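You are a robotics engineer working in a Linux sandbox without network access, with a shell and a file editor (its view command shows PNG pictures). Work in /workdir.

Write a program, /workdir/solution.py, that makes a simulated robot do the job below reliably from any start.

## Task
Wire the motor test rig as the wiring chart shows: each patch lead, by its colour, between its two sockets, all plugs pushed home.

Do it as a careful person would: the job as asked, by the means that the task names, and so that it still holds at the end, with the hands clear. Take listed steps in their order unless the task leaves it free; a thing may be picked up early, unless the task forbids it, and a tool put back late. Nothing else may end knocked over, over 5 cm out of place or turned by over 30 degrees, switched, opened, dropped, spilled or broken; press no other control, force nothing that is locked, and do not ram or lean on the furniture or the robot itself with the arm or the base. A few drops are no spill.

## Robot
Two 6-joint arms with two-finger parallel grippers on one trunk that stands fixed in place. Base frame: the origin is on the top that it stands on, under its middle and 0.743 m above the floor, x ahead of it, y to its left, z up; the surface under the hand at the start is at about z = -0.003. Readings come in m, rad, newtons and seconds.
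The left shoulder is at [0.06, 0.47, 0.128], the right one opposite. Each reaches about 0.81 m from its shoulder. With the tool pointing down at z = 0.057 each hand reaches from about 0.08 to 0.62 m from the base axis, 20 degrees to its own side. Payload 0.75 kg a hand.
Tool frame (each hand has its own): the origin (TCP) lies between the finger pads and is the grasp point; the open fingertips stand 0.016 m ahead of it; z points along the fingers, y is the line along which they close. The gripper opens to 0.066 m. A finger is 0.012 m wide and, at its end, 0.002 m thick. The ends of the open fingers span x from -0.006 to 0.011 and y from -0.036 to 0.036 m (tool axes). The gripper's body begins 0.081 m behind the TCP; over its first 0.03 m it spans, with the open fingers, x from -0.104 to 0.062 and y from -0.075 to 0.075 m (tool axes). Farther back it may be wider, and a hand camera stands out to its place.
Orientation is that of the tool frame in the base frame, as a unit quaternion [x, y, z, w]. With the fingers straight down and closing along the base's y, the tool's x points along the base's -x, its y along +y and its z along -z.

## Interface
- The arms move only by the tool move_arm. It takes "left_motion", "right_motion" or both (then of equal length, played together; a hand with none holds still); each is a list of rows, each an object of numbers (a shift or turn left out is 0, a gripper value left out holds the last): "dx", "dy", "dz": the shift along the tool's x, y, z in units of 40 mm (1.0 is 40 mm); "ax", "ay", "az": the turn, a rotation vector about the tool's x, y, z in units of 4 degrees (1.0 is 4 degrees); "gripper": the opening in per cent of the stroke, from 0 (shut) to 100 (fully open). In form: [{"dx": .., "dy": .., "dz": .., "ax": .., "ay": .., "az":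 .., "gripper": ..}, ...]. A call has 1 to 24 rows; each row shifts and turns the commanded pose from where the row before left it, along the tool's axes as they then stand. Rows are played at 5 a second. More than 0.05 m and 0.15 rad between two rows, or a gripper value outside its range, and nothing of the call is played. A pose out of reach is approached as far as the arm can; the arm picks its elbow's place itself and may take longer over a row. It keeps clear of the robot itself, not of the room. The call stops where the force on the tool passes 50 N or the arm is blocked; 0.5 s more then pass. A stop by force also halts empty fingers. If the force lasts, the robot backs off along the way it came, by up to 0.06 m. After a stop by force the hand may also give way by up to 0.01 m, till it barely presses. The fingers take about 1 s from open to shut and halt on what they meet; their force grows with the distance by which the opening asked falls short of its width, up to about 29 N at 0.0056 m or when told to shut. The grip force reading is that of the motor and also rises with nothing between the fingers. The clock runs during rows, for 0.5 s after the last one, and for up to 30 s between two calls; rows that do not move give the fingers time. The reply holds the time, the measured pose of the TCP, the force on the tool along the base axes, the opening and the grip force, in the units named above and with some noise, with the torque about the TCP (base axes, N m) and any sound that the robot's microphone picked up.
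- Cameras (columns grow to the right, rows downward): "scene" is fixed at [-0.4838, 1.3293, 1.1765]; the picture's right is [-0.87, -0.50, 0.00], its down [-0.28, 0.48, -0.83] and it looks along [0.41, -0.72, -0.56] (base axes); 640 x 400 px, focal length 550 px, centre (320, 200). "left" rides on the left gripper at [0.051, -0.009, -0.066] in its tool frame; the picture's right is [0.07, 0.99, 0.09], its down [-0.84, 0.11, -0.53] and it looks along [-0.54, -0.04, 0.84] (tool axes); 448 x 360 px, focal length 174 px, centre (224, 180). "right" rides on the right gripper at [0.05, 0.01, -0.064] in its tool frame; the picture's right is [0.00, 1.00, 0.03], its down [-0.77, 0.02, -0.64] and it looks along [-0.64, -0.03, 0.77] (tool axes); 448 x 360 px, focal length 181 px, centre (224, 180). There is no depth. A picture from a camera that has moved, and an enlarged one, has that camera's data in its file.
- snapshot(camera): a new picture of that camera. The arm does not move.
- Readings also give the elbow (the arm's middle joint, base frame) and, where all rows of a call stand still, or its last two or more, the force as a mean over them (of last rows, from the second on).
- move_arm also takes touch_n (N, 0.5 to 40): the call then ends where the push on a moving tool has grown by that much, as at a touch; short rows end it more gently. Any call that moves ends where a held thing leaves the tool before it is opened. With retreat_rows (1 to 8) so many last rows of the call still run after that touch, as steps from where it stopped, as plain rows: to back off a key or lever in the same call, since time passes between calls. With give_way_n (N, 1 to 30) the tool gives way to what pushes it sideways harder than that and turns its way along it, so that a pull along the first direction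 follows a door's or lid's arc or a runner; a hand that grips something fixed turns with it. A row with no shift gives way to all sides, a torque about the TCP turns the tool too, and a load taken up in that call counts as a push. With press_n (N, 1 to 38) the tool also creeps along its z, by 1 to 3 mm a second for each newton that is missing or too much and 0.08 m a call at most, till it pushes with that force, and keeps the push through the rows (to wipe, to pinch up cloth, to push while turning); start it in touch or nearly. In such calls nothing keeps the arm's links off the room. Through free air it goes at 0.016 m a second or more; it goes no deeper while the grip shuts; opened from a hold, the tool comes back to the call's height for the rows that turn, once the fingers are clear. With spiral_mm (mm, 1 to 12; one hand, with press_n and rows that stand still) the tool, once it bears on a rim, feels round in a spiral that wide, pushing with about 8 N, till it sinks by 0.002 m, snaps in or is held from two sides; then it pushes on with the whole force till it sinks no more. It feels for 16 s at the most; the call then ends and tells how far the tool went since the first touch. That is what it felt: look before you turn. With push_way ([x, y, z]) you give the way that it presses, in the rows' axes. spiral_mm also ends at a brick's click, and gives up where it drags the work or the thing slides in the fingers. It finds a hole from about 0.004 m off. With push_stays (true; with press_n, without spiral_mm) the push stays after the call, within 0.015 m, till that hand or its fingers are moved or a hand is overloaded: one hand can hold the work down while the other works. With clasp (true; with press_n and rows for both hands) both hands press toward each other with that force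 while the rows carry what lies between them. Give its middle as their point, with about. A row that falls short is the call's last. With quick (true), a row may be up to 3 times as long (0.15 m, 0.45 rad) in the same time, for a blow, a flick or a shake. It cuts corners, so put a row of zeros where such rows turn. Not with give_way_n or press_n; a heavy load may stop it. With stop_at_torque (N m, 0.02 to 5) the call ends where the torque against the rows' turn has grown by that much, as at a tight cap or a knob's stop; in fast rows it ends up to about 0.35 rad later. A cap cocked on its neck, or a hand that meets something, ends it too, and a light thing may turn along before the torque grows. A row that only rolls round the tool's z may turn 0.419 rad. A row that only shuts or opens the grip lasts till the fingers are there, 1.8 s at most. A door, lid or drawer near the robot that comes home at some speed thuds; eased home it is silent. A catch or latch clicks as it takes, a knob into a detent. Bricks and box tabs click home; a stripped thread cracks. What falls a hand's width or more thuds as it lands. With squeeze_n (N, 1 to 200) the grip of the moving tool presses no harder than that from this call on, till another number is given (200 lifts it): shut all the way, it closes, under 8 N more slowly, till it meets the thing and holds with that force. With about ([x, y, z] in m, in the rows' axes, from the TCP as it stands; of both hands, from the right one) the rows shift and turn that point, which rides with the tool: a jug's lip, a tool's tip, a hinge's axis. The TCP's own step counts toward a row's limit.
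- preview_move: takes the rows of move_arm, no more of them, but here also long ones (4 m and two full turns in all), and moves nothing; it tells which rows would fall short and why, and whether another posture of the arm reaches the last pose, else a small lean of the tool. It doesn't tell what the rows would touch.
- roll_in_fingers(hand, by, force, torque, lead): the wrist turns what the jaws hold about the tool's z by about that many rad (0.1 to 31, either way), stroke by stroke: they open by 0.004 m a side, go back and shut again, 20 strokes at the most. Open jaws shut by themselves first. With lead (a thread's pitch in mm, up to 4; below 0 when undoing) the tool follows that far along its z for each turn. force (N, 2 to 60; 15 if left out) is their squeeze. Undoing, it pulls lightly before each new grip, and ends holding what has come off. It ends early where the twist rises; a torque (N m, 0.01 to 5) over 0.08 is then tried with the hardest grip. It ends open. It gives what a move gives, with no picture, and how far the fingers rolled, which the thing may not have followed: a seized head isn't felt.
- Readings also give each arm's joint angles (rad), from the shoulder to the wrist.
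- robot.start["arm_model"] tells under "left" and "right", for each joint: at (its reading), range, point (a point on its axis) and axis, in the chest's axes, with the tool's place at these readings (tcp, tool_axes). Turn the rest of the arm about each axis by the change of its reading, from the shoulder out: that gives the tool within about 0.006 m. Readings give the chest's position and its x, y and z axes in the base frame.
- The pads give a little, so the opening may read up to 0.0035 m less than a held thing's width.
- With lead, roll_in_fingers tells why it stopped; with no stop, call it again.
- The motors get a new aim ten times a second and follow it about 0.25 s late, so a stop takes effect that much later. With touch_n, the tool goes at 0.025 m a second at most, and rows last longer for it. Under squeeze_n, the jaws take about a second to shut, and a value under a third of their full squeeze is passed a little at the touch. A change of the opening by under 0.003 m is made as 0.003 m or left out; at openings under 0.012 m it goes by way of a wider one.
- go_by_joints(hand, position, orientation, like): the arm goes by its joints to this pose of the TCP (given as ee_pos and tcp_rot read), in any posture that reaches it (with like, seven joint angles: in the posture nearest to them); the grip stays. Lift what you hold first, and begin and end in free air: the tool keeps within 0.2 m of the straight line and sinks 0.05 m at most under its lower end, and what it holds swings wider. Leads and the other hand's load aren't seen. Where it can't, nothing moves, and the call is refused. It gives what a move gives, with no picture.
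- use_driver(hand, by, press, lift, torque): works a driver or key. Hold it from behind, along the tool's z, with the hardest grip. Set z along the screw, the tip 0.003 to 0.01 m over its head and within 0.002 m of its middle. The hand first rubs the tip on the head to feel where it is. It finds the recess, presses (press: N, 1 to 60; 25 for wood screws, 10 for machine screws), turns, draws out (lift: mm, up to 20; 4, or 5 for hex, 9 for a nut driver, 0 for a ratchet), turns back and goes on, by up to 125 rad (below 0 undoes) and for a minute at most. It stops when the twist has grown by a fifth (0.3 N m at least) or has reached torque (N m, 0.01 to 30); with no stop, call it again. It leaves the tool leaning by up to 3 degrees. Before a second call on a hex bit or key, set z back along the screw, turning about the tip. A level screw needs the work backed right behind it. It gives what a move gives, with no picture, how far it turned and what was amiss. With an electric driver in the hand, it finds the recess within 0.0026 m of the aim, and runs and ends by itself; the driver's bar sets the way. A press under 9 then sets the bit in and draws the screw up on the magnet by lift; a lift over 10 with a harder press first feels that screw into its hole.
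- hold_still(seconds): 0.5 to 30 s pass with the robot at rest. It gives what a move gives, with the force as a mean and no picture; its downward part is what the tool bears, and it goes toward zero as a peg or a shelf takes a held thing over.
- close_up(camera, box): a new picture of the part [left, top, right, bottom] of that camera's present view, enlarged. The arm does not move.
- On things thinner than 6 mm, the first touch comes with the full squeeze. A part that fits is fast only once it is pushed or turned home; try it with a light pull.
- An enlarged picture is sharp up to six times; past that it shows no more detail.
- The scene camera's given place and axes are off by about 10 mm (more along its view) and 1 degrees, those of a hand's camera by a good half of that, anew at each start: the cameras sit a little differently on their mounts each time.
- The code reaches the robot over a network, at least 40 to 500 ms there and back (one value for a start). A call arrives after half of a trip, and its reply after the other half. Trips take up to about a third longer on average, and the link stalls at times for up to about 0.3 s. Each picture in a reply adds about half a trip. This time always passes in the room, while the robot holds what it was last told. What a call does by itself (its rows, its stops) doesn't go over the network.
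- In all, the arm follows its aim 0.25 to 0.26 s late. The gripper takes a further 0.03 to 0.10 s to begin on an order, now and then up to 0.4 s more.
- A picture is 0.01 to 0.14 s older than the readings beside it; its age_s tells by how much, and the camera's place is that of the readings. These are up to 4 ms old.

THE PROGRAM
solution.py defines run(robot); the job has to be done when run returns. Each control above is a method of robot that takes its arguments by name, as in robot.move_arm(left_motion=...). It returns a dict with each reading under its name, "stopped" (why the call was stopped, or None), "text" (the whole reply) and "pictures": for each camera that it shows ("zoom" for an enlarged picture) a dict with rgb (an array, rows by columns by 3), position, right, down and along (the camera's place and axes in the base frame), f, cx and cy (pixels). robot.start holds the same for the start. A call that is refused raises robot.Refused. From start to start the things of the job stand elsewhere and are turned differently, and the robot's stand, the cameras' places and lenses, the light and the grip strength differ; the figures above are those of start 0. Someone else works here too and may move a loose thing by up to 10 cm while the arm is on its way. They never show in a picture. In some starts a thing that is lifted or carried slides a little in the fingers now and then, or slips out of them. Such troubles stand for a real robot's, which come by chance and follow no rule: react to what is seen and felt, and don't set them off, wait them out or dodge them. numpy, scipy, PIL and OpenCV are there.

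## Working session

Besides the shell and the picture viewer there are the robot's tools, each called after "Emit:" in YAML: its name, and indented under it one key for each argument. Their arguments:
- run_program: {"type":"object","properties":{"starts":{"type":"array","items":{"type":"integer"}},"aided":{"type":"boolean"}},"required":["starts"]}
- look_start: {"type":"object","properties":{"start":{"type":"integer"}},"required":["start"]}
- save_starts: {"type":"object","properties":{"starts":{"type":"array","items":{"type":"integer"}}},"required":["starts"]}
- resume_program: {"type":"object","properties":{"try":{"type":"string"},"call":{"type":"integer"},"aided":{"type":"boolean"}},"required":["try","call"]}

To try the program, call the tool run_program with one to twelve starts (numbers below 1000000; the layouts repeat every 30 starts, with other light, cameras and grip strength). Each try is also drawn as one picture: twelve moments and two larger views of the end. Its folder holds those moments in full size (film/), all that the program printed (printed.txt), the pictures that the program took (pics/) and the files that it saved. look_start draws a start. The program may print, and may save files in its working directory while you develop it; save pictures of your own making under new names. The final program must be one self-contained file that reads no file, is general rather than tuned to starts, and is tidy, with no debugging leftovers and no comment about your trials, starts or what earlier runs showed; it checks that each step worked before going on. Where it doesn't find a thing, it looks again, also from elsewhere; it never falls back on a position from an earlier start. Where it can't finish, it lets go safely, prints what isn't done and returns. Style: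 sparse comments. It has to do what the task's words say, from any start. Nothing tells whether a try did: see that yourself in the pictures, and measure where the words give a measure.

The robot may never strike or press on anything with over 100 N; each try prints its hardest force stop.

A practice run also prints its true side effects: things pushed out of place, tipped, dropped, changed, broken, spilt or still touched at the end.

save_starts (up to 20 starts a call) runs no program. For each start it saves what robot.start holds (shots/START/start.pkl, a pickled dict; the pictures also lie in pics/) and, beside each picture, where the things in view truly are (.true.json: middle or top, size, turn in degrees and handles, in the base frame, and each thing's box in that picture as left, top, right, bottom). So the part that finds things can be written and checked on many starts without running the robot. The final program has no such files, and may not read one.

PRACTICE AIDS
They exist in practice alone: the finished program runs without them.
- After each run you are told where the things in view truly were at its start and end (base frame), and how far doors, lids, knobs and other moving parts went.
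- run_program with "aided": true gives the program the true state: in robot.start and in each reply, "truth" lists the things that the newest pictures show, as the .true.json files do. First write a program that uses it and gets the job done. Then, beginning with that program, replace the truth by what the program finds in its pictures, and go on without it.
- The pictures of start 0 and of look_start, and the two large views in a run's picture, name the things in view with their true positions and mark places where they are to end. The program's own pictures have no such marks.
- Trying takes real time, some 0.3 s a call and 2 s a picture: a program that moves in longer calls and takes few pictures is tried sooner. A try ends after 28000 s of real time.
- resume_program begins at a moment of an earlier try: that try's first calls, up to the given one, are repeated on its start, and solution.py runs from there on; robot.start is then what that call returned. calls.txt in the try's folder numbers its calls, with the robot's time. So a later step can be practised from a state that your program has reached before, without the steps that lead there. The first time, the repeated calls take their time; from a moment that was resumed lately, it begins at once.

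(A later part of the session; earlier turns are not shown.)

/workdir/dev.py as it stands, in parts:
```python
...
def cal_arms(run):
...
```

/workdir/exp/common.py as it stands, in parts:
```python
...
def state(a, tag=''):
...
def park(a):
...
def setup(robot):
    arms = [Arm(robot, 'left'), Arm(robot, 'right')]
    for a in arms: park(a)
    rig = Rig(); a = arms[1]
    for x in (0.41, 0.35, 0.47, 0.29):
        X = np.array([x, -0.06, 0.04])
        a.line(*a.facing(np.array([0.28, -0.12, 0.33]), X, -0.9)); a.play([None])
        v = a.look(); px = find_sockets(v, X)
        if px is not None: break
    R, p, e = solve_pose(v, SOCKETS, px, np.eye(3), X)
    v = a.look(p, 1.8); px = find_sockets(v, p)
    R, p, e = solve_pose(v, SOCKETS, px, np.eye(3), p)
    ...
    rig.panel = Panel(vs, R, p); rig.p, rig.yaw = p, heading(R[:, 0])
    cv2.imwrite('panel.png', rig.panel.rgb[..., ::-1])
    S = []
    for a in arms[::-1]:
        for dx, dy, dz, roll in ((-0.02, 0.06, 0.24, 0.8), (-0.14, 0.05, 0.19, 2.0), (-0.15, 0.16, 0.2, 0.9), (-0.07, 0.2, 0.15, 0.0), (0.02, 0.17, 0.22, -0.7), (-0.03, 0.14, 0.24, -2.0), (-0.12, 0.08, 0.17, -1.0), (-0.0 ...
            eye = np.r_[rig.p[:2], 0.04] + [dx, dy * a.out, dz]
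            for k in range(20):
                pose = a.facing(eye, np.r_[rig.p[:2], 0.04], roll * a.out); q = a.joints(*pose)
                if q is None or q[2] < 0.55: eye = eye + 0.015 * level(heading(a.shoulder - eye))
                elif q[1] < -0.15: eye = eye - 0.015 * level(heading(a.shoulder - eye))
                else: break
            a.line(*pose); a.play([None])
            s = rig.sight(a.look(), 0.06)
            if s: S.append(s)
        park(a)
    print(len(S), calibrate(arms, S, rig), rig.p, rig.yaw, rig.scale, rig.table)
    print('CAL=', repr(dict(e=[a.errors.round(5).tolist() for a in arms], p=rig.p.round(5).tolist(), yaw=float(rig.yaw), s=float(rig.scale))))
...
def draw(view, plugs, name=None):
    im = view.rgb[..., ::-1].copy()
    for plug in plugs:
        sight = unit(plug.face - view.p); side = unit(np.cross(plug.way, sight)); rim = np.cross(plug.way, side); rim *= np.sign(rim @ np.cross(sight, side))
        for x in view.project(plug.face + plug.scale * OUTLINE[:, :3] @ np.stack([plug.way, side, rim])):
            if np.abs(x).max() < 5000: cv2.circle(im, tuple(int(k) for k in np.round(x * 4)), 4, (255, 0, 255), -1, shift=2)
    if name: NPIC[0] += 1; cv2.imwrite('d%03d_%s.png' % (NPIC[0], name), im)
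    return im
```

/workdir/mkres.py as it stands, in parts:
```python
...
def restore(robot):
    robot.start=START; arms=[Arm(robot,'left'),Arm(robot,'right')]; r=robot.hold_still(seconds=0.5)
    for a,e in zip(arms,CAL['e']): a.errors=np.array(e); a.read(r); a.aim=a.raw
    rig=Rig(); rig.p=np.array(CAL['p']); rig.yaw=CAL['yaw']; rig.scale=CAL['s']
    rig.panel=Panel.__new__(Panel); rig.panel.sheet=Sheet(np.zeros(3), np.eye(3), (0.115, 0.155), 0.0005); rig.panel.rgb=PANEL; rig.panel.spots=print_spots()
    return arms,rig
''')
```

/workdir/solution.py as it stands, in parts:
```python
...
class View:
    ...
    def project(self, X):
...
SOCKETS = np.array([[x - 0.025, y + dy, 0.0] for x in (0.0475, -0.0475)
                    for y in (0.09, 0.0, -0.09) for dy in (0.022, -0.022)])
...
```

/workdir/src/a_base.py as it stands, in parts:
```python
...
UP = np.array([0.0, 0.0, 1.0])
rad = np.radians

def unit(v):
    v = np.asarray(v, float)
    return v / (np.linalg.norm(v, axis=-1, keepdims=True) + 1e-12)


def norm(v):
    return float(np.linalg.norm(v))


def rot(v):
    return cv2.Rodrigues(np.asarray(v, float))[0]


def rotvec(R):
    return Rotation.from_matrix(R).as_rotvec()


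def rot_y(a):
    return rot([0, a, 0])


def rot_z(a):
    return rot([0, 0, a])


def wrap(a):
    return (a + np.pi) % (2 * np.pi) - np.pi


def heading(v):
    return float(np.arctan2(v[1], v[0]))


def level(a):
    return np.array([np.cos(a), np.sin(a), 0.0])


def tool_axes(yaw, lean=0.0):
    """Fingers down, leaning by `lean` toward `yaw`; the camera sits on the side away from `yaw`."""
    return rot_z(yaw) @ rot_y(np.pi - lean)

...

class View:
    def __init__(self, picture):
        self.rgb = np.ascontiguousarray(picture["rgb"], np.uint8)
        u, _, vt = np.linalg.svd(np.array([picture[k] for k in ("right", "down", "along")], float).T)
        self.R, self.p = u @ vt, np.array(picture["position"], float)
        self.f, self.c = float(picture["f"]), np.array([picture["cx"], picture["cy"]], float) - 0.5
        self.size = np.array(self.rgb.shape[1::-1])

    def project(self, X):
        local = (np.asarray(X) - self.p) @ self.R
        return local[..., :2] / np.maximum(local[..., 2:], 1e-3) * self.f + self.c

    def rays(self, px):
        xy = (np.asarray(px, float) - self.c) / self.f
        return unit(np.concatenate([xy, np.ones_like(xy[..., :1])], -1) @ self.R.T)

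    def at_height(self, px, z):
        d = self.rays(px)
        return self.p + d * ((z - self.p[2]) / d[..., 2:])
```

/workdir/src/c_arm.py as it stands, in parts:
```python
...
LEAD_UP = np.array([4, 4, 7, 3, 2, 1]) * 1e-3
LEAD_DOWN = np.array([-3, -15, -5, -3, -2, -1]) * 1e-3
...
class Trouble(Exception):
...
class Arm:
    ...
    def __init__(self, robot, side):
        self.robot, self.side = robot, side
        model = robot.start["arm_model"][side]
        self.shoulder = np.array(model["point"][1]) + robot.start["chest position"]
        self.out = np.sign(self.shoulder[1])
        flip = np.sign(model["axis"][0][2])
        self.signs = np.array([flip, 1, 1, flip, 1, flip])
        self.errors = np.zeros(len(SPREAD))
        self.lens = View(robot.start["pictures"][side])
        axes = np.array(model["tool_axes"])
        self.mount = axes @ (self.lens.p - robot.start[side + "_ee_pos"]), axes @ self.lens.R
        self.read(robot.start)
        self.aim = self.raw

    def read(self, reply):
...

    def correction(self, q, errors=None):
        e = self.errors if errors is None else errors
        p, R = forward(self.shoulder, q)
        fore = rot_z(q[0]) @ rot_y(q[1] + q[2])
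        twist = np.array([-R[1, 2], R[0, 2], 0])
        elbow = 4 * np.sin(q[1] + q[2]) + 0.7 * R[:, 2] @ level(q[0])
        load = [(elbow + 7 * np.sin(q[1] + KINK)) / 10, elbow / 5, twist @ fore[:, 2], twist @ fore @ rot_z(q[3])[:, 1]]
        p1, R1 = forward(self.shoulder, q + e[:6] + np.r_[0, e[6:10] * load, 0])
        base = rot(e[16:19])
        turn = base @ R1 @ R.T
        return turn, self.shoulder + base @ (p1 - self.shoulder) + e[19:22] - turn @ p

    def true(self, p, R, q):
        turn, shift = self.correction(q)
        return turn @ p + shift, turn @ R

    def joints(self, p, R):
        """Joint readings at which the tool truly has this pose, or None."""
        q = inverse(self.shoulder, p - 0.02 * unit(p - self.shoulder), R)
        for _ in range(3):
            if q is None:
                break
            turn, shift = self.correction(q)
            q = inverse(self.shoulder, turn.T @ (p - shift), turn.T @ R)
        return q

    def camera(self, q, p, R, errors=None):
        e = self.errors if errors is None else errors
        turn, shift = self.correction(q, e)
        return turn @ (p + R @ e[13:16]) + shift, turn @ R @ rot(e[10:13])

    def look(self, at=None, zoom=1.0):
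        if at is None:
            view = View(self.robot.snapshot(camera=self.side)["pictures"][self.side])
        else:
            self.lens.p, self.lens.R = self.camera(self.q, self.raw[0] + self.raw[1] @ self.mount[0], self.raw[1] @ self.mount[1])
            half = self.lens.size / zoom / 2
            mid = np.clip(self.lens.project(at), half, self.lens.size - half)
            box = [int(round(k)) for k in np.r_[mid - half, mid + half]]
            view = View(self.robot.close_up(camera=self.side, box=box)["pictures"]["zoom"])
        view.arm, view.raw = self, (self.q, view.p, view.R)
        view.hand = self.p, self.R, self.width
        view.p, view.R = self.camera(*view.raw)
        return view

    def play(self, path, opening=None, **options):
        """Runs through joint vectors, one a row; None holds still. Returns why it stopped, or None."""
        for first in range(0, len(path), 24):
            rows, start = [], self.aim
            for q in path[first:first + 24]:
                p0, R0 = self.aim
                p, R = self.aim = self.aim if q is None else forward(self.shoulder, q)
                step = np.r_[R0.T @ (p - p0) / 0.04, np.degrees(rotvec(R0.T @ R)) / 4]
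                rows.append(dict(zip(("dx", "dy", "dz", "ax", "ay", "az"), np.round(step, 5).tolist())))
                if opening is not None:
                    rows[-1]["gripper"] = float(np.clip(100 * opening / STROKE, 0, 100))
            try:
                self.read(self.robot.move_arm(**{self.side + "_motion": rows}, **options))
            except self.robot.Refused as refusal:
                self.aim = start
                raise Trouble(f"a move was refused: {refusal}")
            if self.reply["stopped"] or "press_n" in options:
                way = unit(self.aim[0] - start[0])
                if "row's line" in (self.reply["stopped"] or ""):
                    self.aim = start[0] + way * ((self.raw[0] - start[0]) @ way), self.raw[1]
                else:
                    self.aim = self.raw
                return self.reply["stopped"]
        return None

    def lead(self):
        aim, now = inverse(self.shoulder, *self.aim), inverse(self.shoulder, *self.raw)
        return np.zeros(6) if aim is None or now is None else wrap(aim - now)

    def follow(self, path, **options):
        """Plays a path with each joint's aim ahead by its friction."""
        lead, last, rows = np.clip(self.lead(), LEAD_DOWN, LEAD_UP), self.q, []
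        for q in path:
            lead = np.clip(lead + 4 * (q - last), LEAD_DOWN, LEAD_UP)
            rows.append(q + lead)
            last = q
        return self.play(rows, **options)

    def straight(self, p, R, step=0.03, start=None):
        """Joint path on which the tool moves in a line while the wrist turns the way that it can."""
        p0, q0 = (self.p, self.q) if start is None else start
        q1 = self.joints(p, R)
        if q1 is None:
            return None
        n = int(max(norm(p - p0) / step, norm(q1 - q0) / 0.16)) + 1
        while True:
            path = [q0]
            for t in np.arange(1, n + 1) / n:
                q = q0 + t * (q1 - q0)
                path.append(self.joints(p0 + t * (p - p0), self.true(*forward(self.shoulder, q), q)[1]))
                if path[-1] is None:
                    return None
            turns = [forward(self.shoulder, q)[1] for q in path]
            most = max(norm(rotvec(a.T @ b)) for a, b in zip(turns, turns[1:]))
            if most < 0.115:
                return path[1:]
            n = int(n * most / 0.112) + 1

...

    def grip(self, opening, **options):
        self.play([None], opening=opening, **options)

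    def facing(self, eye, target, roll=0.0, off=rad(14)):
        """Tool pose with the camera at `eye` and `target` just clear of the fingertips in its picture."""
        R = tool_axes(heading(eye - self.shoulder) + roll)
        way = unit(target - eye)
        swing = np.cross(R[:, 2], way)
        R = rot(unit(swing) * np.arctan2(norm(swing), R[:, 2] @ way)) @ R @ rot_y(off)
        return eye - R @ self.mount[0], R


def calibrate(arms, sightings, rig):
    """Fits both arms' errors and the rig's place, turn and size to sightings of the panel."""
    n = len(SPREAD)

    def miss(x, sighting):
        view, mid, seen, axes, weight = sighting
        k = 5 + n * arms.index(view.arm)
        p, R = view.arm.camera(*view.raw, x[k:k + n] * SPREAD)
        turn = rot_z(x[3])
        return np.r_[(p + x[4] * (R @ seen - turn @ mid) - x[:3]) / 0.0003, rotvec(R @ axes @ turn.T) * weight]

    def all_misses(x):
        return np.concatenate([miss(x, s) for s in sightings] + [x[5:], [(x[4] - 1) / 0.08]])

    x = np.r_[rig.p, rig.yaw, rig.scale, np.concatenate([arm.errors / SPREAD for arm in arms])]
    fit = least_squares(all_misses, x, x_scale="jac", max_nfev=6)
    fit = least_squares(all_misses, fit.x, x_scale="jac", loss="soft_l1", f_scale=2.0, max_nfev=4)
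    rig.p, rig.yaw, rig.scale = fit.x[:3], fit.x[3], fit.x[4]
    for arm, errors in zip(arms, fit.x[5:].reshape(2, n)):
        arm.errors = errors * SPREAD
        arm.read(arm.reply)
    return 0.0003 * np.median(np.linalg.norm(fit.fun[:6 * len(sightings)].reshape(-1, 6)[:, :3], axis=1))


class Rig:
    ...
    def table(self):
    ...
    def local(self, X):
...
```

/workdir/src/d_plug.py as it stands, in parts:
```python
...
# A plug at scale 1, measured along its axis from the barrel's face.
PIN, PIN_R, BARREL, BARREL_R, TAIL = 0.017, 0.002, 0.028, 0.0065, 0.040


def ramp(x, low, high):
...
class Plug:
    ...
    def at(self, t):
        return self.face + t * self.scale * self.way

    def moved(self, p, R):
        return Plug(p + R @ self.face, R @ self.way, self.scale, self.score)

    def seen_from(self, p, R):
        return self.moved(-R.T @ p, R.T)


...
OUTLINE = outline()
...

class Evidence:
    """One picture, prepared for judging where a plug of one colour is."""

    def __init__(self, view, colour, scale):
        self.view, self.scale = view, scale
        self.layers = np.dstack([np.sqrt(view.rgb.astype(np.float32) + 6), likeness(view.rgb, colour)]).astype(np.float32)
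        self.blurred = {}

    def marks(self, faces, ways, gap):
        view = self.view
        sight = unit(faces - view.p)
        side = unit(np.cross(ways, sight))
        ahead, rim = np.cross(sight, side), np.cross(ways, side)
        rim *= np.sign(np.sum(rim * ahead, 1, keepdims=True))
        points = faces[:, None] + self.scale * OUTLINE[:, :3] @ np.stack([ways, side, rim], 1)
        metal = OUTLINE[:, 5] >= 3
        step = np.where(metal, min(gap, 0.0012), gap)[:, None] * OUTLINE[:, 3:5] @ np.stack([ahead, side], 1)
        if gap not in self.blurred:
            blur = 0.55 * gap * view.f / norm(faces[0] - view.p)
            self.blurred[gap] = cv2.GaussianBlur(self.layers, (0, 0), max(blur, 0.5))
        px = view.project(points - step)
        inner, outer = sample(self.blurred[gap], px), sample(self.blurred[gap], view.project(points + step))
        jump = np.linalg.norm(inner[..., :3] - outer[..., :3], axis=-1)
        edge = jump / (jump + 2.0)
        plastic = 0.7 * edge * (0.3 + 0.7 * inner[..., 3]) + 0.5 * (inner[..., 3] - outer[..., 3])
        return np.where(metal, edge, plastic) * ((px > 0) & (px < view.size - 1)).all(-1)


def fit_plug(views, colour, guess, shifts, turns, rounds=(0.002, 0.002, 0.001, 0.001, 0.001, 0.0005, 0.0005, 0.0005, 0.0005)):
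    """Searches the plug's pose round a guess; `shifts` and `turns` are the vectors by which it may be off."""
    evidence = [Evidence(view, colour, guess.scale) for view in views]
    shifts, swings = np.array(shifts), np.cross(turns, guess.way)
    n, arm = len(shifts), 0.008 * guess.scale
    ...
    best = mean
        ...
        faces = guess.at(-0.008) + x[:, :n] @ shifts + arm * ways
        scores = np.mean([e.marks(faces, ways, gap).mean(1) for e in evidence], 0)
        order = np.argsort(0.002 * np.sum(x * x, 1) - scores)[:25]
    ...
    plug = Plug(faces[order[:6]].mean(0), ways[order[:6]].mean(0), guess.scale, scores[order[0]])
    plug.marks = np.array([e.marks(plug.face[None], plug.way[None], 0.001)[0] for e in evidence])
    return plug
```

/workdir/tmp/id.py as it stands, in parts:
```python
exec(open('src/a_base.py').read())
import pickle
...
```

View /workdir/tmp/a.png

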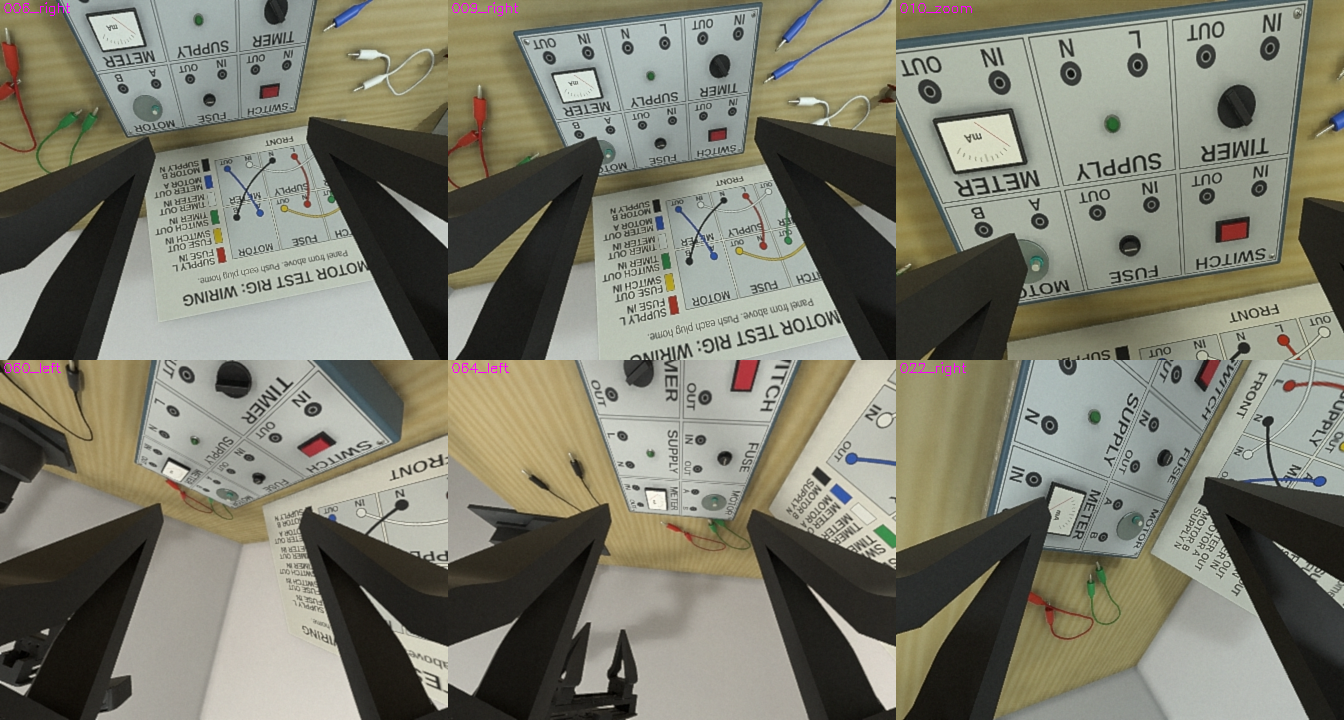

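```bash
cd /workdir && mkdir -p old && cp -r src old/src1 && python3 - <<'E'
import re
s=open('src/a_base.py').read()
head=s[:s.index('def unit')]; tail=s[s.index('class View'):]
mid='''def unit(v):
    v = np.asarray(v, float)
    return v / (np.linalg.norm(v, axis=-1, keepdims=True) + 1e-12)


def norm(v):
    return np.linalg.norm(v, axis=-1)


def dot(a, b):
    return np.sum(a * b, -1)


def times(k, v):
    return np.asarray(k)[..., None] * v


def apply(R, v):
    return (R @ np.asarray(v)[..., None])[..., 0]


def back(R):
    return np.swapaxes(R, -1, -2)


def rot(v):
    v = np.asarray(v, float)
    return cv2.Rodrigues(v)[0] if v.ndim == 1 else Rotation.from_rotvec(v).as_matrix()


def rotvec(R):
    return Rotation.from_matrix(R).as_rotvec()


def rot_y(a):
    return rot(times(a, [0, 1, 0]))


def rot_z(a):
    return rot(times(a, UP))


def swing(a, b):
    """The shortest turn that takes direction a to direction b."""
    axis = np.cross(a, b)
    return rot(times(np.arctan2(norm(axis), dot(a, b)), unit(axis)))


def frame(z, x):
    z, x = np.broadcast_arrays(unit(z), x)
    y = unit(np.cross(z, x))
    return np.stack([np.cross(y, z), y, z], -1)


def wrap(a):
    return (a + np.pi) % (2 * np.pi) - np.pi


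def heading(v):
    return np.arctan2(v[..., 1], v[..., 0])


def level(a):
    return np.stack([np.cos(a), np.sin(a), 0 * a], -1)


def flat(v):
    return v * (1 - UP)


def tool_axes(yaw, lean=0.0):
    """Fingers down, leaning by `lean` toward `yaw`; the camera sits on the side away from `yaw`."""
    return rot_z(yaw) @ rot_y(np.pi - lean)


UPPER = np.hypot(0.0595, 0.3)
KINK = np.arctan2(0.0595, 0.3)
FORE, HAND = 0.3, 0.1998
# The joints are kept off their stops, the elbow and the wrist off their stretched poses.
Q_LOW = np.array([-2.2, -0.9, 0.55, -2.9, 0.33, -2.95])
Q_HIGH = np.array([2.2, 1.17, 3.0, 2.9, 2.12, 2.95])


def links(shoulder, q):
    q = np.moveaxis(q, -1, 0)
    turn = rot_z(q[0])
    elbow = shoulder + (turn @ rot_y(q[1] + KINK))[..., 2] * UPPER
    fore = turn @ rot_y(q[1] + q[2]) @ rot_z(q[3])
    return elbow, fore, fore @ rot_y(q[4]) @ rot_z(q[5])


def forward(shoulder, q):
    elbow, fore, R = links(shoulder, q)
    return elbow + fore[..., 2] * FORE + R[..., 2] * HAND, R


def inverse(shoulder, p, R):
    w = p - R[..., 2] * HAND - shoulder
    bend = np.arccos(np.clip((dot(w, w) - UPPER ** 2 - FORE ** 2) / (2 * UPPER * FORE), -1, 1))
    lift = np.arctan2(norm(flat(w)), w[..., 2]) - np.arctan2(FORE * np.sin(bend), UPPER + FORE * np.cos(bend))
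    W = back(rot_z(heading(w)) @ rot_y(lift + bend)) @ R
    return np.stack([heading(w), lift - KINK, bend + KINK, heading(W[..., 2]),
                     np.arccos(np.clip(W[..., 2, 2], -1, 1)), np.arctan2(W[..., 2, 1], -W[..., 2, 0])], -1)


'''
open('src/a_base.py','w').write(head+mid+tail)

s=open('src/c_arm.py').read()
a=s.index('    def correction'); b=s.index('    def camera')
s=s[:a]+'''    def correction(self, q, errors=None):
        e = self.errors if errors is None else errors
        p, R = forward(self.shoulder, q)
        fore = links(self.shoulder, q)[1]
        twist = np.cross(UP, R[..., 2])
        elbow = dot(4 * fore[..., 2] + 0.7 * R[..., 2], level(q[..., 0]))
        load = np.stack([0 * elbow, (elbow + 7 * np.sin(q[..., 1] + KINK)) / 10, elbow / 5,
                         dot(twist, fore[..., 2]), dot(twist, fore[..., 1]), 0 * elbow], -1)
        p1, R1 = forward(self.shoulder, q + e[:6] + np.r_[0, e[6:10], 0] * load)
        base = rot(e[16:19])
        turn = base @ R1 @ back(R)
        return turn, self.shoulder + apply(base, p1 - self.shoulder) + e[19:22] - apply(turn, p)

    def true(self, p, R, q):
        turn, shift = self.correction(q)
        return apply(turn, p) + shift, turn @ R

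    def pose(self, q):
        return self.true(*forward(self.shoulder, q), q)

    def joints(self, p, R):
        """Joint readings at which the tool truly has this pose."""
        q = inverse(self.shoulder, p, R)
        for _ in range(3):
            turn, shift = self.correction(q)
            q = inverse(self.shoulder, apply(back(turn), p - shift), back(turn) @ R)
        return q

    def leeway(self, q):
        """How far a posture is from the limits, one of which keeps the upper arm over the table."""
        overhang = self.out * np.sin(q[..., 0]) * np.sin(q[..., 1])
        return np.minimum(np.minimum(q - Q_LOW, Q_HIGH - q).min(-1), 0.2 - overhang)

'''+s[b:]
a=s.index('    def lead'); b=s.index('    def follow')
s=s[:a]+'''    def lead(self):
        return wrap(inverse(self.shoulder, *self.aim) - inverse(self.shoulder, *self.raw))

'''+s[b:]
a=s.index('    def straight'); b=s.index('    def grip')
s=s[:a]+'''    def straight(self, q0, q1, step=0.03):
        """Joint path on which the tool moves in a line while the wrist turns the way that it can."""
        p0, p1 = self.pose(np.array([q0, q1]))[0]
        n = int(max(norm(p1 - p0) / step, norm(q1 - q0) / 0.16)) + 1
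        for _ in range(4):
            t = np.linspace(0, 1, n + 1)
            R = self.pose(q0 + times(t, q1 - q0))[1]
            most = norm(rotvec(back(R[:-1]) @ R[1:])).max()
            if most < 0.115:
                break
            n = int(n * most / 0.11) + 1
        return self.joints(p0 + times(t, p1 - p0), R)[1:]

    def line(self, p, R=None, step=0.03, **options):
        goal = self.joints(p, self.R if R is None else R)
        if self.leeway(goal) < -0.15:
            raise Trouble(f"the {self.side} arm doesn't reach there")
        return self.follow(self.straight(self.q, goal, step), **options)

    def settle(self, p, R, point=(0, 0, 0.012), within=0.001, height=None, tries=8):
        """Works the friction out of the joints till `point` of the tool is where the pose puts it."""
        goal = self.joints(p, R)
        for attempt in range(tries + 1):
            miss = p + R @ point - self.p - self.R @ point
            if norm(miss[:2]) < within and abs(miss[2]) < (height or within) and norm(rotvec(R.T @ self.R)) < 0.02:
                return True
            if attempt == tries:
                return False
            need, lead = wrap(goal - inverse(self.shoulder, *self.raw)), self.lead()
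            if attempt == 0:
                lead = np.clip(lead, LEAD_DOWN - 0.006, LEAD_UP + 0.006)
                self.aim = forward(self.shoulder, goal - need + lead)
            pushing = np.where(need > 0, np.maximum(lead, LEAD_UP - 0.001), np.minimum(lead, LEAD_DOWN + 0.001))
            self.play([goal + lead + (pushing - lead) * np.clip(np.abs(need) / 0.002, 0, 1)])

'''+s[b:]
a=s.index('    def facing'); b=s.index('\n\ndef calibrate')
s=s[:a]+'''    def facing(self, eye, target, roll=0.0, off=rad(14)):
        """Tool pose with the camera at `eye` and `target` just clear of the fingertips in its picture."""
        R = swing(-UP, unit(target - eye)) @ tool_axes(heading(eye - self.shoulder) + roll) @ rot_y(off)
        return eye - apply(R, self.mount[0]), R
'''+s[b:]
open('src/c_arm.py','w').write(s)
E
cat > tmp/t1.py <<'E'
from dev import *
arms,rig=cal_arms('runs/011_start11')
a=arms[0]; a.read(a.reply)
O={}
for f in sorted(glob.glob('old/src1/*.py')): exec(open(f).read(),O)
b=O['Arm'](a.robot,'left'); b.errors=a.errors
q=np.array([-.5,.3,1.5,.4,1.0,.7]); print(a.correction(q)); print(b.correction(q))
Q=q+np.random.randn(5000,6)*.1; t=time.time(); p,R=a.pose(Q); print(np.abs(a.joints(p,R)-Q).max(),time.time()-t)
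t=time.time(); print(a.straight(q,q+.5).shape,time.time()-t)
print(a.robot.start['text'][:1500]); print(a.robot.start['arm_model']['left']['range'])
E
./py tmp/t1.py; python3 mont.py 3,300 shots/{1,2,3,4,5,6,8,9,12}/pics/000_scene.png
```

```text
(array([[ 0.9998, -0.0202,  0.0039],
       [ 0.02  ,  0.999 ,  0.0399],
       [-0.0047, -0.0398,  0.9992]]), array([ 0.0042, -0.0191,  0.0117]))
(array([[ 0.9998, -0.0202,  0.0039],
       [ 0.02  ,  0.999 ,  0.0399],
       [-0.0047, -0.0398,  0.9992]]), array([ 0.0042, -0.0191,  0.0117]))
1.2399280651109734e-06 0.04553961753845215
(16, 6) 0.0022110939025878906
time_s: 0.0
left_ee_pos: [0.3963, 0.4717, 0.29]
left_tcp_rot: [-0.001, 1.0, -0.001, -0.01]
left_contact_force: [-0.2, -0.4, -0.8]
left_torque: [0.02, 0.01, 0.05]
left_width: 0.0661
left_grip_force: 0.0
left_joint angles: [-0.007, -0.044, 0.0, 1.415, 0.002, 1.792, -0.005]
left_elbow: [0.1069, 0.4703, 0.4299]
right_ee_pos: [0.3071, -0.284, 0.297]
right_tcp_rot: [-0.001, 1.0, -0.006, -0.007]
right_contact_force: [-0.7, -0.7, 0.6]
right_torque: [0.02, 0.03, 0.03]
right_width: 0.0661
right_grip_force: 0.0
right_joint angles: [0.646, -0.131, 0.0, 1.489, 0.0, 1.803, 0.642]
right_elbow: [0.076, -0.458, 0.4333]
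chest position: [-0.0, -0.0001, 0.1279]
chest axes: [[1.0, -0.0005, 0.0], [0.0005, 1.0, 0.0], [0.0, 0.0, 1.0]]
[[-3.05433, 3.05433], [-1.81514, 1.22173], [0.0, 0.0], [0.03491, 3.10669], [-3.05433, 3.05433], [-1.8326, 2.19911], [-3.05433, 3.05433]]
```

View /workdir/tmp/a.png

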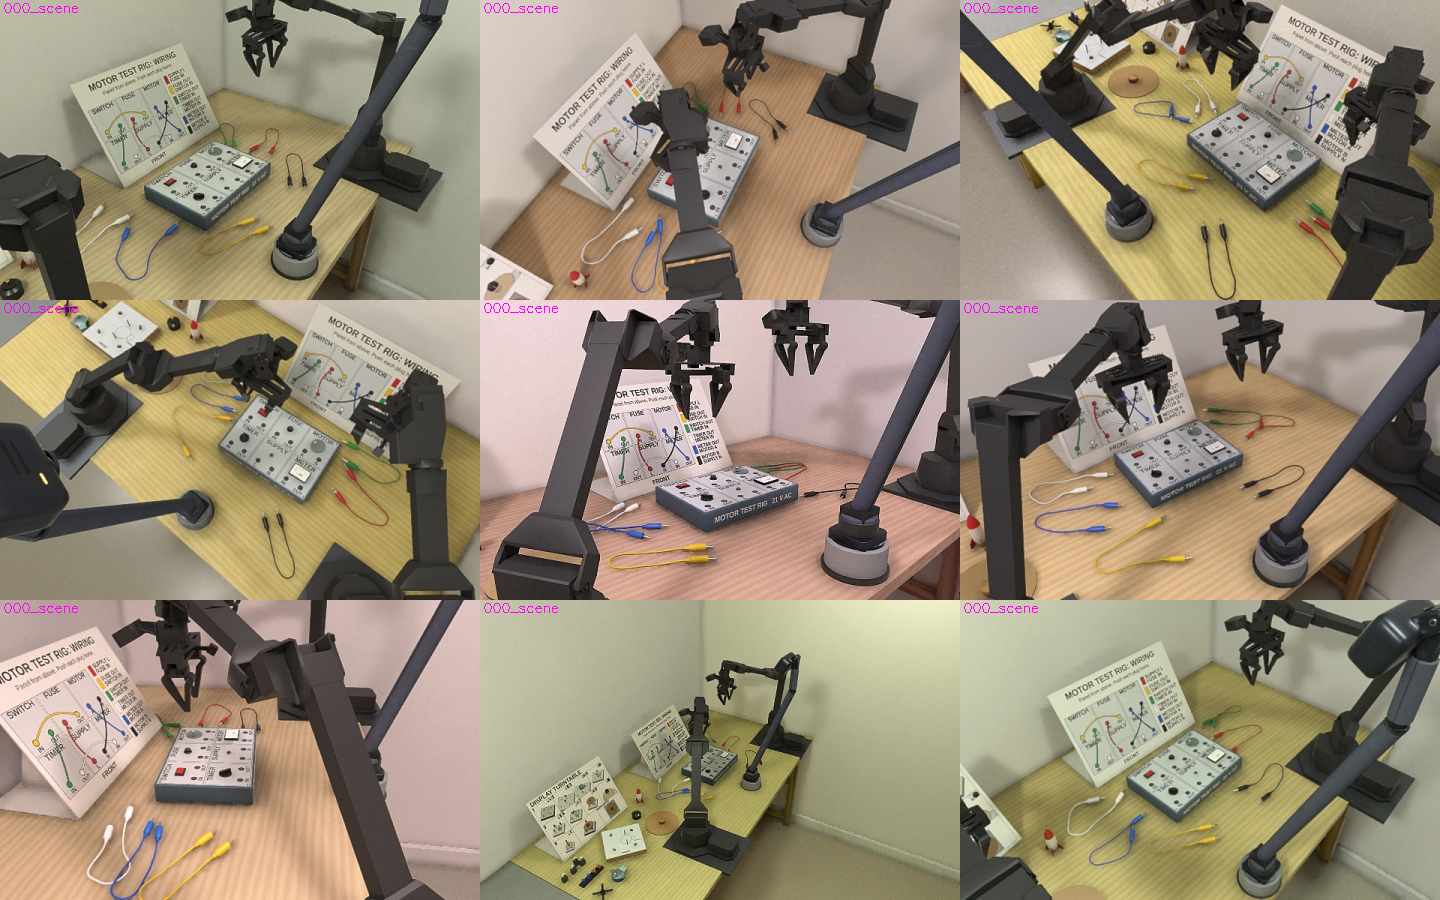

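```bash
cd /workdir && cat > src/e_room.py <<'E'


# Balls (x, y, z, radius) that fill the hand, in its tool frame; a finger's y counts from its pad.
FINGER = np.array([[0, 1, 14.5, 1.5], [6.5, 1, 14.5, 1.5], [-2, 2, 6, 3], [7, 2, 6, 3], [-4, 4, -5, 5], [7.5, 4, -5, 5],
                   [-7, 7, -20, 8], [8, 7, -20, 8], [-10, 11, -40, 12], [8, 11, -40, 12], [-2, 17, -65, 26]]) / 1000
BODY = np.array([[53, 0, -69, 22], [0, 50, -100, 31], [0, -50, -100, 31], [0, 0, -112, 40], [-80, 0, -113, 33],
                 [-45, 0, -125, 26], [40, 0, -105, 24], [0, 0, -155, 38], [0, 0, -200, 42]]) / 1000
KNOBS = np.array([[x + 0.007, y, 0.0] for x in (0.0475, -0.0475) for y in (0.09, 0.0, -0.09)])


def box_distance(X, half):
    over = np.abs(X) - half
    return norm(np.maximum(over, 0)) + np.minimum(over.max(-1), 0)


def rod_distance(X, a, b):
    a, b = np.asarray(a), np.asarray(b)
    return norm(X - a - times(np.clip(dot(X - a, b - a) / dot(b - a, b - a), 0, 1), b - a))


def arm_balls(arm, q, opening):
    """Centres and radii of the balls that fill the fingers, the hand and the forearm."""
    p, R = arm.pose(q)
    finger = FINGER + [0, opening / 2, 0, 0]
    hand = np.vstack([finger, finger * [1, -1, 1, 1], BODY])
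    elbow, fore, _ = links(arm.shoulder, q)
    forearm = elbow[..., None, :] + np.linspace(0, 0.25, 6)[:, None] * fore[..., None, :, 2]
    return np.concatenate([p[..., None, :] + hand[:, :3] @ back(R), forearm], -2), np.r_[hand[:, 3], [0.045] * 6]


def arm_gap(one, other):
    """Room to spare between two sets of balls; the bulkier they are, the more they need."""
    (a, ra), (b, rb) = one, other
    ra, rb = ra + np.minimum(0.45 * ra, 0.013), rb + np.minimum(0.45 * rb, 0.013)
    return (norm(a[..., :, None, :] - b[..., None, :, :]) - ra[:, None] - rb).min((-1, -2))


class Room:
    """What the arms have to keep clear of."""

    def __init__(self, arms, rig):
        self.arms, self.rig = arms, rig
        self.filled = set()
        self.rng = np.random.default_rng(0)

    def other(self, arm):
        return self.arms[1 - self.arms.index(arm)]

    def distance(self, X):
        rig = self.rig
        L = rig.local(X)
        parts = [box_distance(L + 0.05 * UP, (0.1, 0.14, 0.05)),
                 box_distance(L[..., None, :] - KNOBS, (0.017, 0.022, 0.015)).min(-1),
                 box_distance((L - (0.125, 0, -0.045)) @ rot_y(0.5) - (0.1, 0, 0.14), (0.1, 0.22, 0.15))]
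        parts += [rod_distance(L, SOCKETS[k], SOCKETS[k] + UP * TAIL) - BARREL_R for k in self.filled]
        return np.min([np.min(parts, 0) * rig.scale, X[..., 2] - rig.table,
                       rod_distance(X, (0, 0, 0), (0, 0, 0.05)) - 0.05, rod_distance(X, (0, 0, 0.05), (-0.15, 0, 0.7)) - 0.03,
                       box_distance(X - (0.4, 0.7, 0), (0.3, 0.39, 0.08)), box_distance(X - (0.72, 0.7, 0), (0.3, 0.3, 0.25))]
                      + [box_distance(X - arm.shoulder, (0.07, 0.07, 0.13)) for arm in self.arms], 0)

    def clearance(self, arm, q, opening, alone=False):
        """Room to spare round an arm in these postures; below zero it is too tight."""
        balls = centres, radii = arm_balls(arm, q, opening)
        spare = (self.distance(centres) - radii - np.clip(0.4 * (radii - 0.003), 0, 0.012)).min(-1)
        if alone:
            return spare
        other = self.other(arm)
        return np.minimum(spare, arm_gap(balls, arm_balls(other, other.q, other.width)))

    def freedom(self, arm, q, opening):
        """Clearance that also minds the joints' limits, the plug in the hand and its lead."""
        parts = [self.clearance(arm, q, opening), 0.2 * arm.leeway(q) + 0.02]
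        if arm.held:
            plug = arm.held.moved(*arm.pose(q))
            parts += [self.distance(plug.at(t)) - 0.005 for t in (PIN, 0, -TAIL)]
            if arm.anchor is not None:
                parts.append(TETHER * self.rig.scale + 0.02 - norm(plug.at(-TAIL) - arm.anchor))
        return np.array(parts)

    def route(self, arm, goal, opening):
        """A free joint path to `goal`, straight if it can be, else by way of two other poses; or None."""
        ends = np.array([arm.q, goal])
        need = np.minimum(self.freedom(arm, ends, opening).min(1) - 0.004, 0.012)
        (p0, p1), (R0, R1) = arm.pose(ends)
        for attempt in range(120):
            wide = min(attempt / 40, 1)
            stops = [arm.q, goal]
            if attempt:
                shift = self.rng.normal(0, 0.05 * wide, 3) + UP * (0.03 + 0.1 * wide) + (0, 0.04 * wide * arm.out, 0)
                shares = np.array([[0], [1]]) + [[1], [-1]] * self.rng.uniform(0, 0.5, (2, 1)) ** 2 * 2
                turned = arm.pose(arm.q + shares * (goal - arm.q))[1]
                stops[1:1] = arm.joints(p0 + shares * (p1 - p0) + shift - self.rng.uniform(0, 0.05) * turned[..., 2], turned)
                if (self.freedom(arm, np.array(stops), opening).min(1) < need).any():
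                    continue
            path = np.vstack([arm.straight(a, b) for a, b in zip(stops, stops[1:])])
            if (self.freedom(arm, path, opening).min(1) >= need).all() and np.abs(np.diff(path, axis=0)).max(initial=0) < 0.5:
                return path
        return None
E
python3 - <<'E'
s=open('/workdir/src/d_plug.py').read()
s=s.replace("0.028, 0.0065, 0.040\n","0.028, 0.0065, 0.040\nTETHER = 0.2\n")
s=s.replace("return self.face + t * self.scale * self.way","return self.face + times(t * self.scale, self.way)")
s=s.replace("Plug(p + R @ self.face, R @ self.way,","Plug(p + apply(R, self.face), apply(R, self.way),").replace("self.moved(-R.T @ p, R.T)","self.moved(-apply(back(R), p), back(R))")
s=s.replace('''class Evidence:''','''def hidden(view, X):
    """Which points a finger of either hand hides from the camera."""
    along = X[:, None] + np.arange(0.001, 0.1, 0.002)[:, None] * unit(view.p - X)[:, None]
    covered = np.zeros(len(X), bool)
    for p, R, width in view.hands:
        x, y, z = np.moveaxis((along - p) @ R, -1, 0)
        depth, y = 0.0165 - z, np.abs(y) - width / 2
        covered |= ((depth > 0) & (y > -0.0003) & (y < 0.0035 + 0.33 * depth)
                    & (x > -0.002 - 0.36 * depth) & (x < 0.0085 + 0.21 * depth)).any(1)
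    return covered


class Evidence:''')
s=s.replace('''        return np.where(metal, edge, plastic) * ((px > 0) & (px < view.size - 1)).all(-1)''','''        if self.seen is None:
            self.seen = ~hidden(view, points[0] + step[0]) & ((px[0] > 0) & (px[0] < view.size - 1)).all(-1)
        return (np.where(metal, edge, plastic) * ((px > 0) & (px < view.size - 1)).all(-1))[:, self.seen]''')
s=s.replace("self.blurred = {}","self.blurred, self.seen = {}, None")
s=s.replace("scores = np.mean([e.marks(faces, ways, gap).mean(1) for e in evidence], 0)","""for e in evidence:
            e.seen = None
        marks = np.hstack([e.marks(faces, ways, gap) for e in evidence])
        scores = marks.sum(1) / max(marks.shape[1], 15)""")
s=s.replace("    plug.marks = np.array([e.marks(plug.face[None], plug.way[None], 0.001)[0] for e in evidence])\n","")
open('/workdir/src/d_plug.py','w').write(s)
s=open('/workdir/src/c_arm.py').read()
s=s.replace("        view.hand = self.p, self.R, self.width\n","        view.hands = [(arm.p, arm.R, arm.width) for arm in self.pair]\n")
s=s.replace("        self.read(robot.start)\n","        self.pair, self.held, self.anchor = [self], None, None\n        self.read(robot.start)\n")
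s=s.replace("""                self.read(self.robot.move_arm(**{self.side + "_motion": rows}, **options))
""","""                reply = self.robot.move_arm(**{self.side + "_motion": rows}, **options)
""").replace("""            if self.reply["stopped"] or""","""            for arm in self.pair:
                arm.read(reply)
            if self.reply["stopped"] or""")
open('/workdir/src/c_arm.py','w').write(s)
s=open('/workdir/mkres.py').read()
s=s.replace("a.aim=a.raw\n","a.aim=a.raw; a.pair=arms\n")
open('/workdir/mkres.py','w').write(s)
s=open('/workdir/exp/common.py').read()
s=s.replace("""        for x in view.project(plug.face + plug.scale * OUTLINE[:, :3] @ np.stack([plug.way, side, rim])):
            if np.abs(x).max() < 5000: cv2.circle(im, tuple(int(k) for k in np.round(x * 4)), 4, (255, 0, 255), -1, shift=2)""","""        X = plug.face + plug.scale * OUTLINE[:, :3] @ np.stack([plug.way, side, rim])
        for x, h in zip(view.project(X), hidden(view, X + 0.0005 * OUTLINE[:, 4:5] * side)):
            if np.abs(x).max() < 5000: cv2.circle(im, tuple(int(k) for k in np.round(x * 4)), 4, (255, 255, 0) if h else (255, 0, 255), -1, shift=2)""")
s=s.replace("    for a in arms: park(a)\n","    for a in arms: a.pair = arms; park(a)\n").replace("q is None or q[2] < 0.55","q[2] < 0.6")
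s+='''
def true_plugs(robot, colour, s):
    out = []
    for t in robot.last['truth']:
        if t['name'] == colour + ' banana plug':
            y, k = rad(t['yaw']), rad(t['tilt']); out.append((np.array(t['centre']), t['yaw'], t['tilt']))
    return out
def show(h): return 'face %s beta %.1f wy %.3f score %.2f' % (h.face * 1000, np.degrees(np.arctan2(h.way[0], h.way[2])), h.way[1], h.score)
'''
open('/workdir/exp/common.py','w').write(s)
E
cat > exp/e9.py <<'E'
def grasp(plug, across, beta, along, depth):
    R = frame(plug.way, np.cross(across, plug.way)) @ rot_y(-beta)
    return plug.at(along) - R[..., 0] * 0.0035 - times(0.016 - depth, R[..., 2]), R
def travel(room, arm, p, R, opening=None):
    path = room.route(arm, arm.joints(p, R), max(arm.width, opening or 0))
    if path is None: raise Trouble('no route')
    return arm.follow(path, opening=opening)
def plan_pass(room, A, B, near, beta, along, depth, n=20000):
    U = lambda a, b: room.rng.uniform(a, b, n)
    G = near + np.c_[U(-.1, .1), U(-.1, .1), U(-.04, .06)]
    RA = tool_axes(heading(G - A.shoulder) + U(-1.3, 1.3), U(.2, 1.3)) @ rot_z(U(-np.pi, np.pi))
    pA = G - apply(RA, A.held.face); pl = A.held.moved(pA, RA)
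    pB, RB = grasp(pl, room.rng.normal(size=(n, 3)), beta, along, depth)
    qA, qB = inverse(A.shoulder, pA, RA), inverse(B.shoulder, pB, RB)
    k = np.flatnonzero((A.leeway(qA) > 0.03) & (B.leeway(qB) > 0.03) & (dot(RA[..., 2], RB[..., 2]) < 0.2))
    print('ik ok', len(k))
    qA, qB, qB0 = A.joints(pA[k], RA[k]), B.joints(pB[k], RB[k]), B.joints(pB[k] - 0.04 * RB[k][..., 2], RB[k])
    a, b = arm_balls(A, qA, 0.012), arm_balls(B, qB, 0.024)
    gap = arm_gap((a[0][:, 8:], a[1][8:]), b); big = lambda b: (b[0][:, b[1] > .01], b[1][b[1] > .01])
    gap = arm_gap(big(a), big(b)); tips = arm_gap(a, b)
    lee = np.min([A.leeway(qA), B.leeway(qB), B.leeway(qB0)], 0)
    env = np.minimum(room.clearance(A, qA, 0.024, True), room.clearance(B, qB, 0.024, True))
    cost = -20 * np.minimum(gap, .015) - np.minimum(lee, .2) * 2 - 10 * np.minimum(env, .03) + 2 * norm(G[k] - near) + 0.05 * (np.abs(qA[:, 5]) + np.abs(qB[:, 5]) + np.abs(qA[:, 3]) + np.abs(qB[:, 3])) + 10 * (np.min([gap, lee, env], 0) < 0)
    print('feasible', (cost < 5).sum())
    j = cost.argmin(); print('gap', gap[j], 'tips', tips[j], 'lee', lee[j], 'env', env[j], G[k[j]], np.degrees(qA[j]), np.degrees(qB[j]), 'way', pl.way[k[j]], 'V', np.degrees(np.arccos(RA[k[j]][:, 2] @ RB[k[j]][:, 2])))
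    j = k[j]; return (pA[j], RA[j]), (pB[j], RB[j])
def in_hand(A, colour, views=()):
    g = A.held.moved(A.p, A.R); v = A.look(g.at(-0.01), 2.5)
    pl = fit_plug([v, *views], colour, g, A.R.T * [[.002], [.0005], [.002]], [A.R[:, 1] * .1, np.cross(A.R[:, 1], g.way) * .02]); draw(v, [pl], 'held')
    print('before', show(A.held)); A.held = pl.seen_from(A.p, A.R); print('after ', show(A.held), pl.at(-.0115), pl.way)
    return pl
def main(robot):
    (A, B), rig = restore(robot); s = rig.scale; room = Room([A, B], rig); c = 'yellow'
    pl = Plug([0.173, 0.047, rig.table + BARREL_R * s], level(rad(-110)), s); pl.face = pl.at(0.0115)
    across = np.cross(UP, pl.way)
    p, R = grasp(pl, across, rad(-100), -0.004, 0.005); print(R)
    travel(room, A, p - 0.03 * R[:, 2], R, 0.028); A.play([None]); v = A.look(pl.face, 2)
    pl = fit_plug([v], c, pl, np.diag([.003, .003, .001]), [UP * .1, across * .02]); draw(v, [pl], 'table'); print(pl.at(-.0115), pl.way, pl.score)
    p, R = grasp(pl, across, rad(-100), -0.004, 0.005)
    A.line(p + UP * 0.012, R, opening=0.024); A.settle(p + UP * 0.012, R, height=0.003); A.line(p + UP * 0.001, R, step=0.004); print(A.settle(p, R)); state(A, 'down')
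    A.grip(0, squeeze_n=200); state(A, 'shut'); A.held = pl.seen_from(A.p, A.R)
    A.line(A.p + UP * 0.08, step=0.01); A.play([None]); in_hand(A, c); print(true_plugs(robot, c, s))
    t = time.time(); (pA, RA), (pB, RB) = plan_pass(room, A, B, np.array([0.24, 0.02, 0.14]), rad(18), -0.0135, 0); print('plan', time.time() - t)
    travel(room, A, pA, RA); A.play([None]); pl = in_hand(A, c); print(true_plugs(robot, c, s))
    pB, RB = grasp(pl, RB[:, 1], rad(18), -0.0135, 0)
    travel(room, B, pB - RB[:, 2] * 0.035, RB, 0.03); B.play([None]); state(B)
    v2 = B.look(pl.at(-.01), 3); v1 = A.look(pl.at(-.01), 2.5)
    p2 = fit_plug([v2], c, pl, np.eye(3) * .002, [A.R[:, 1] * .05, A.R[:, 2] * .03]); draw(v2, [p2], 'Bonly'); print('B only', p2.at(-.0115), p2.way, p2.score)
    pl = fit_plug([v1, v2], c, pl, np.eye(3) * .002, [A.R[:, 1] * .05, A.R[:, 2] * .03]); draw(v1, [pl], 'A'); draw(v2, [pl], 'B'); print('both', pl.at(-.0115), pl.way, pl.score)
    pB, RB = grasp(pl, RB[:, 1], rad(18), -0.0135, 0)
    B.line(pB - RB[:, 2] * 0.004, RB, step=0.008, opening=0.026); state(B); print(pB, B.settle(pB, RB)); state(B); draw(A.look(pl.face, 2.5), [pl], 'A'); draw(B.look(pl.face, 2.5), [pl], 'B'); print('call', robot.n)
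    B.grip(0); state(B); B.held = pl.seen_from(B.p, B.R); A.grip(0.028); A.held = None; A.line(A.p - A.R[:, 2] * 0.04); A.play([None])
    pl = in_hand(B, c); v = A.look(pl.face, 2.5); pl = in_hand(B, c, [v]); draw(v, [pl], 'A'); print(true_plugs(robot, c, s)); print('call', robot.n)
    print(repr(B.held.face), repr(B.held.way))
E
cat src/*.py exp/common.py exp/e9.py > solution.py; python3 mkres.py runs/011_start11 >> solution.py
```

```text
(no output)
```

Emit:
resume_program:
  try: "runs/011_start11"
  call: 63
  aided: true

```text
start 11: the program ran to its end; ended at 135 s after 43 calls; force stops 0; side effects: rig yellow lead b is still touched; rig yellow lead is still touched; picture: runs/014_start11/film.png
truly, at the start (base frame, m): red patch lead middle [0.469, -0.402, -0.001]; red banana plug middle [0.416, -0.371, 0.001], turned 25.0 degrees; red banana plug middle [0.373, -0.335, 0.002], turned 54.0 degrees; yellow patch lead middle [0.189, 0.143, -0.003]; yellow banana plug middle [0.136, 0.06, 0.0], turned -22.0 degrees; yellow banana plug middle [0.173, 0.047, 0.0], turned -20.0 degrees; green patch lead middle [0.533, -0.371, -0.003]; green banana plug middle [0.467, -0.315, 0.0], turned 30.0 degrees; green banana plug middle [0.472, -0.286, 0.0], turned 43.0 degrees; white patch lead middle [0.438, 0.248, -0.003]; white banana plug middle [0.452, 0.188, 0.0], turned 25.0 degrees; white banana plug middle [0.405, 0.155, 0.0], turned -5.0 degrees; blue patch lead middle [0.289, 0.183, -0.003]; blue banana plug middle [0.308, 0.101, 0.0], turned 50.0 degrees; blue banana plug middle [0.357, 0.099, 0.0], turned 30.0 degrees; black patch lead middle [0.18, -0.291, -0.003]
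truly, at the end (base frame, m): red patch lead middle [0.469, -0.402, -0.001]; red banana plug middle [0.416, -0.371, 0.001], turned 25.0 degrees; red banana plug middle [0.373, -0.335, 0.002], turned 54.0 degrees; yellow patch lead middle [0.209, 0.038, 0.102]; yellow banana plug middle [0.117, -0.003, 0.005], turned 136.0 degrees; yellow banana plug middle [0.263, 0.009, 0.16], turned 68.0 degrees; green patch lead middle [0.533, -0.371, -0.003]; green banana plug middle [0.467, -0.315, 0.0], turned 30.0 degrees; green banana plug middle [0.472, -0.286, 0.0], turned 43.0 degrees; white patch lead middle [0.438, 0.248, -0.003]; white banana plug middle [0.452, 0.188, 0.0], turned 25.0 degrees; white banana plug middle [0.405, 0.155, 0.0], turned -5.0 degrees; blue patch lead middle [0.289, 0.183, -0.003]; blue banana plug middle [0.308, 0.101, 0.0], turned 50.0 degrees; blue banana plug middle [0.357, 0.099, 0.0], turned 30.0 degrees; black patch lead middle [0.18, -0.291, -0.003]
```

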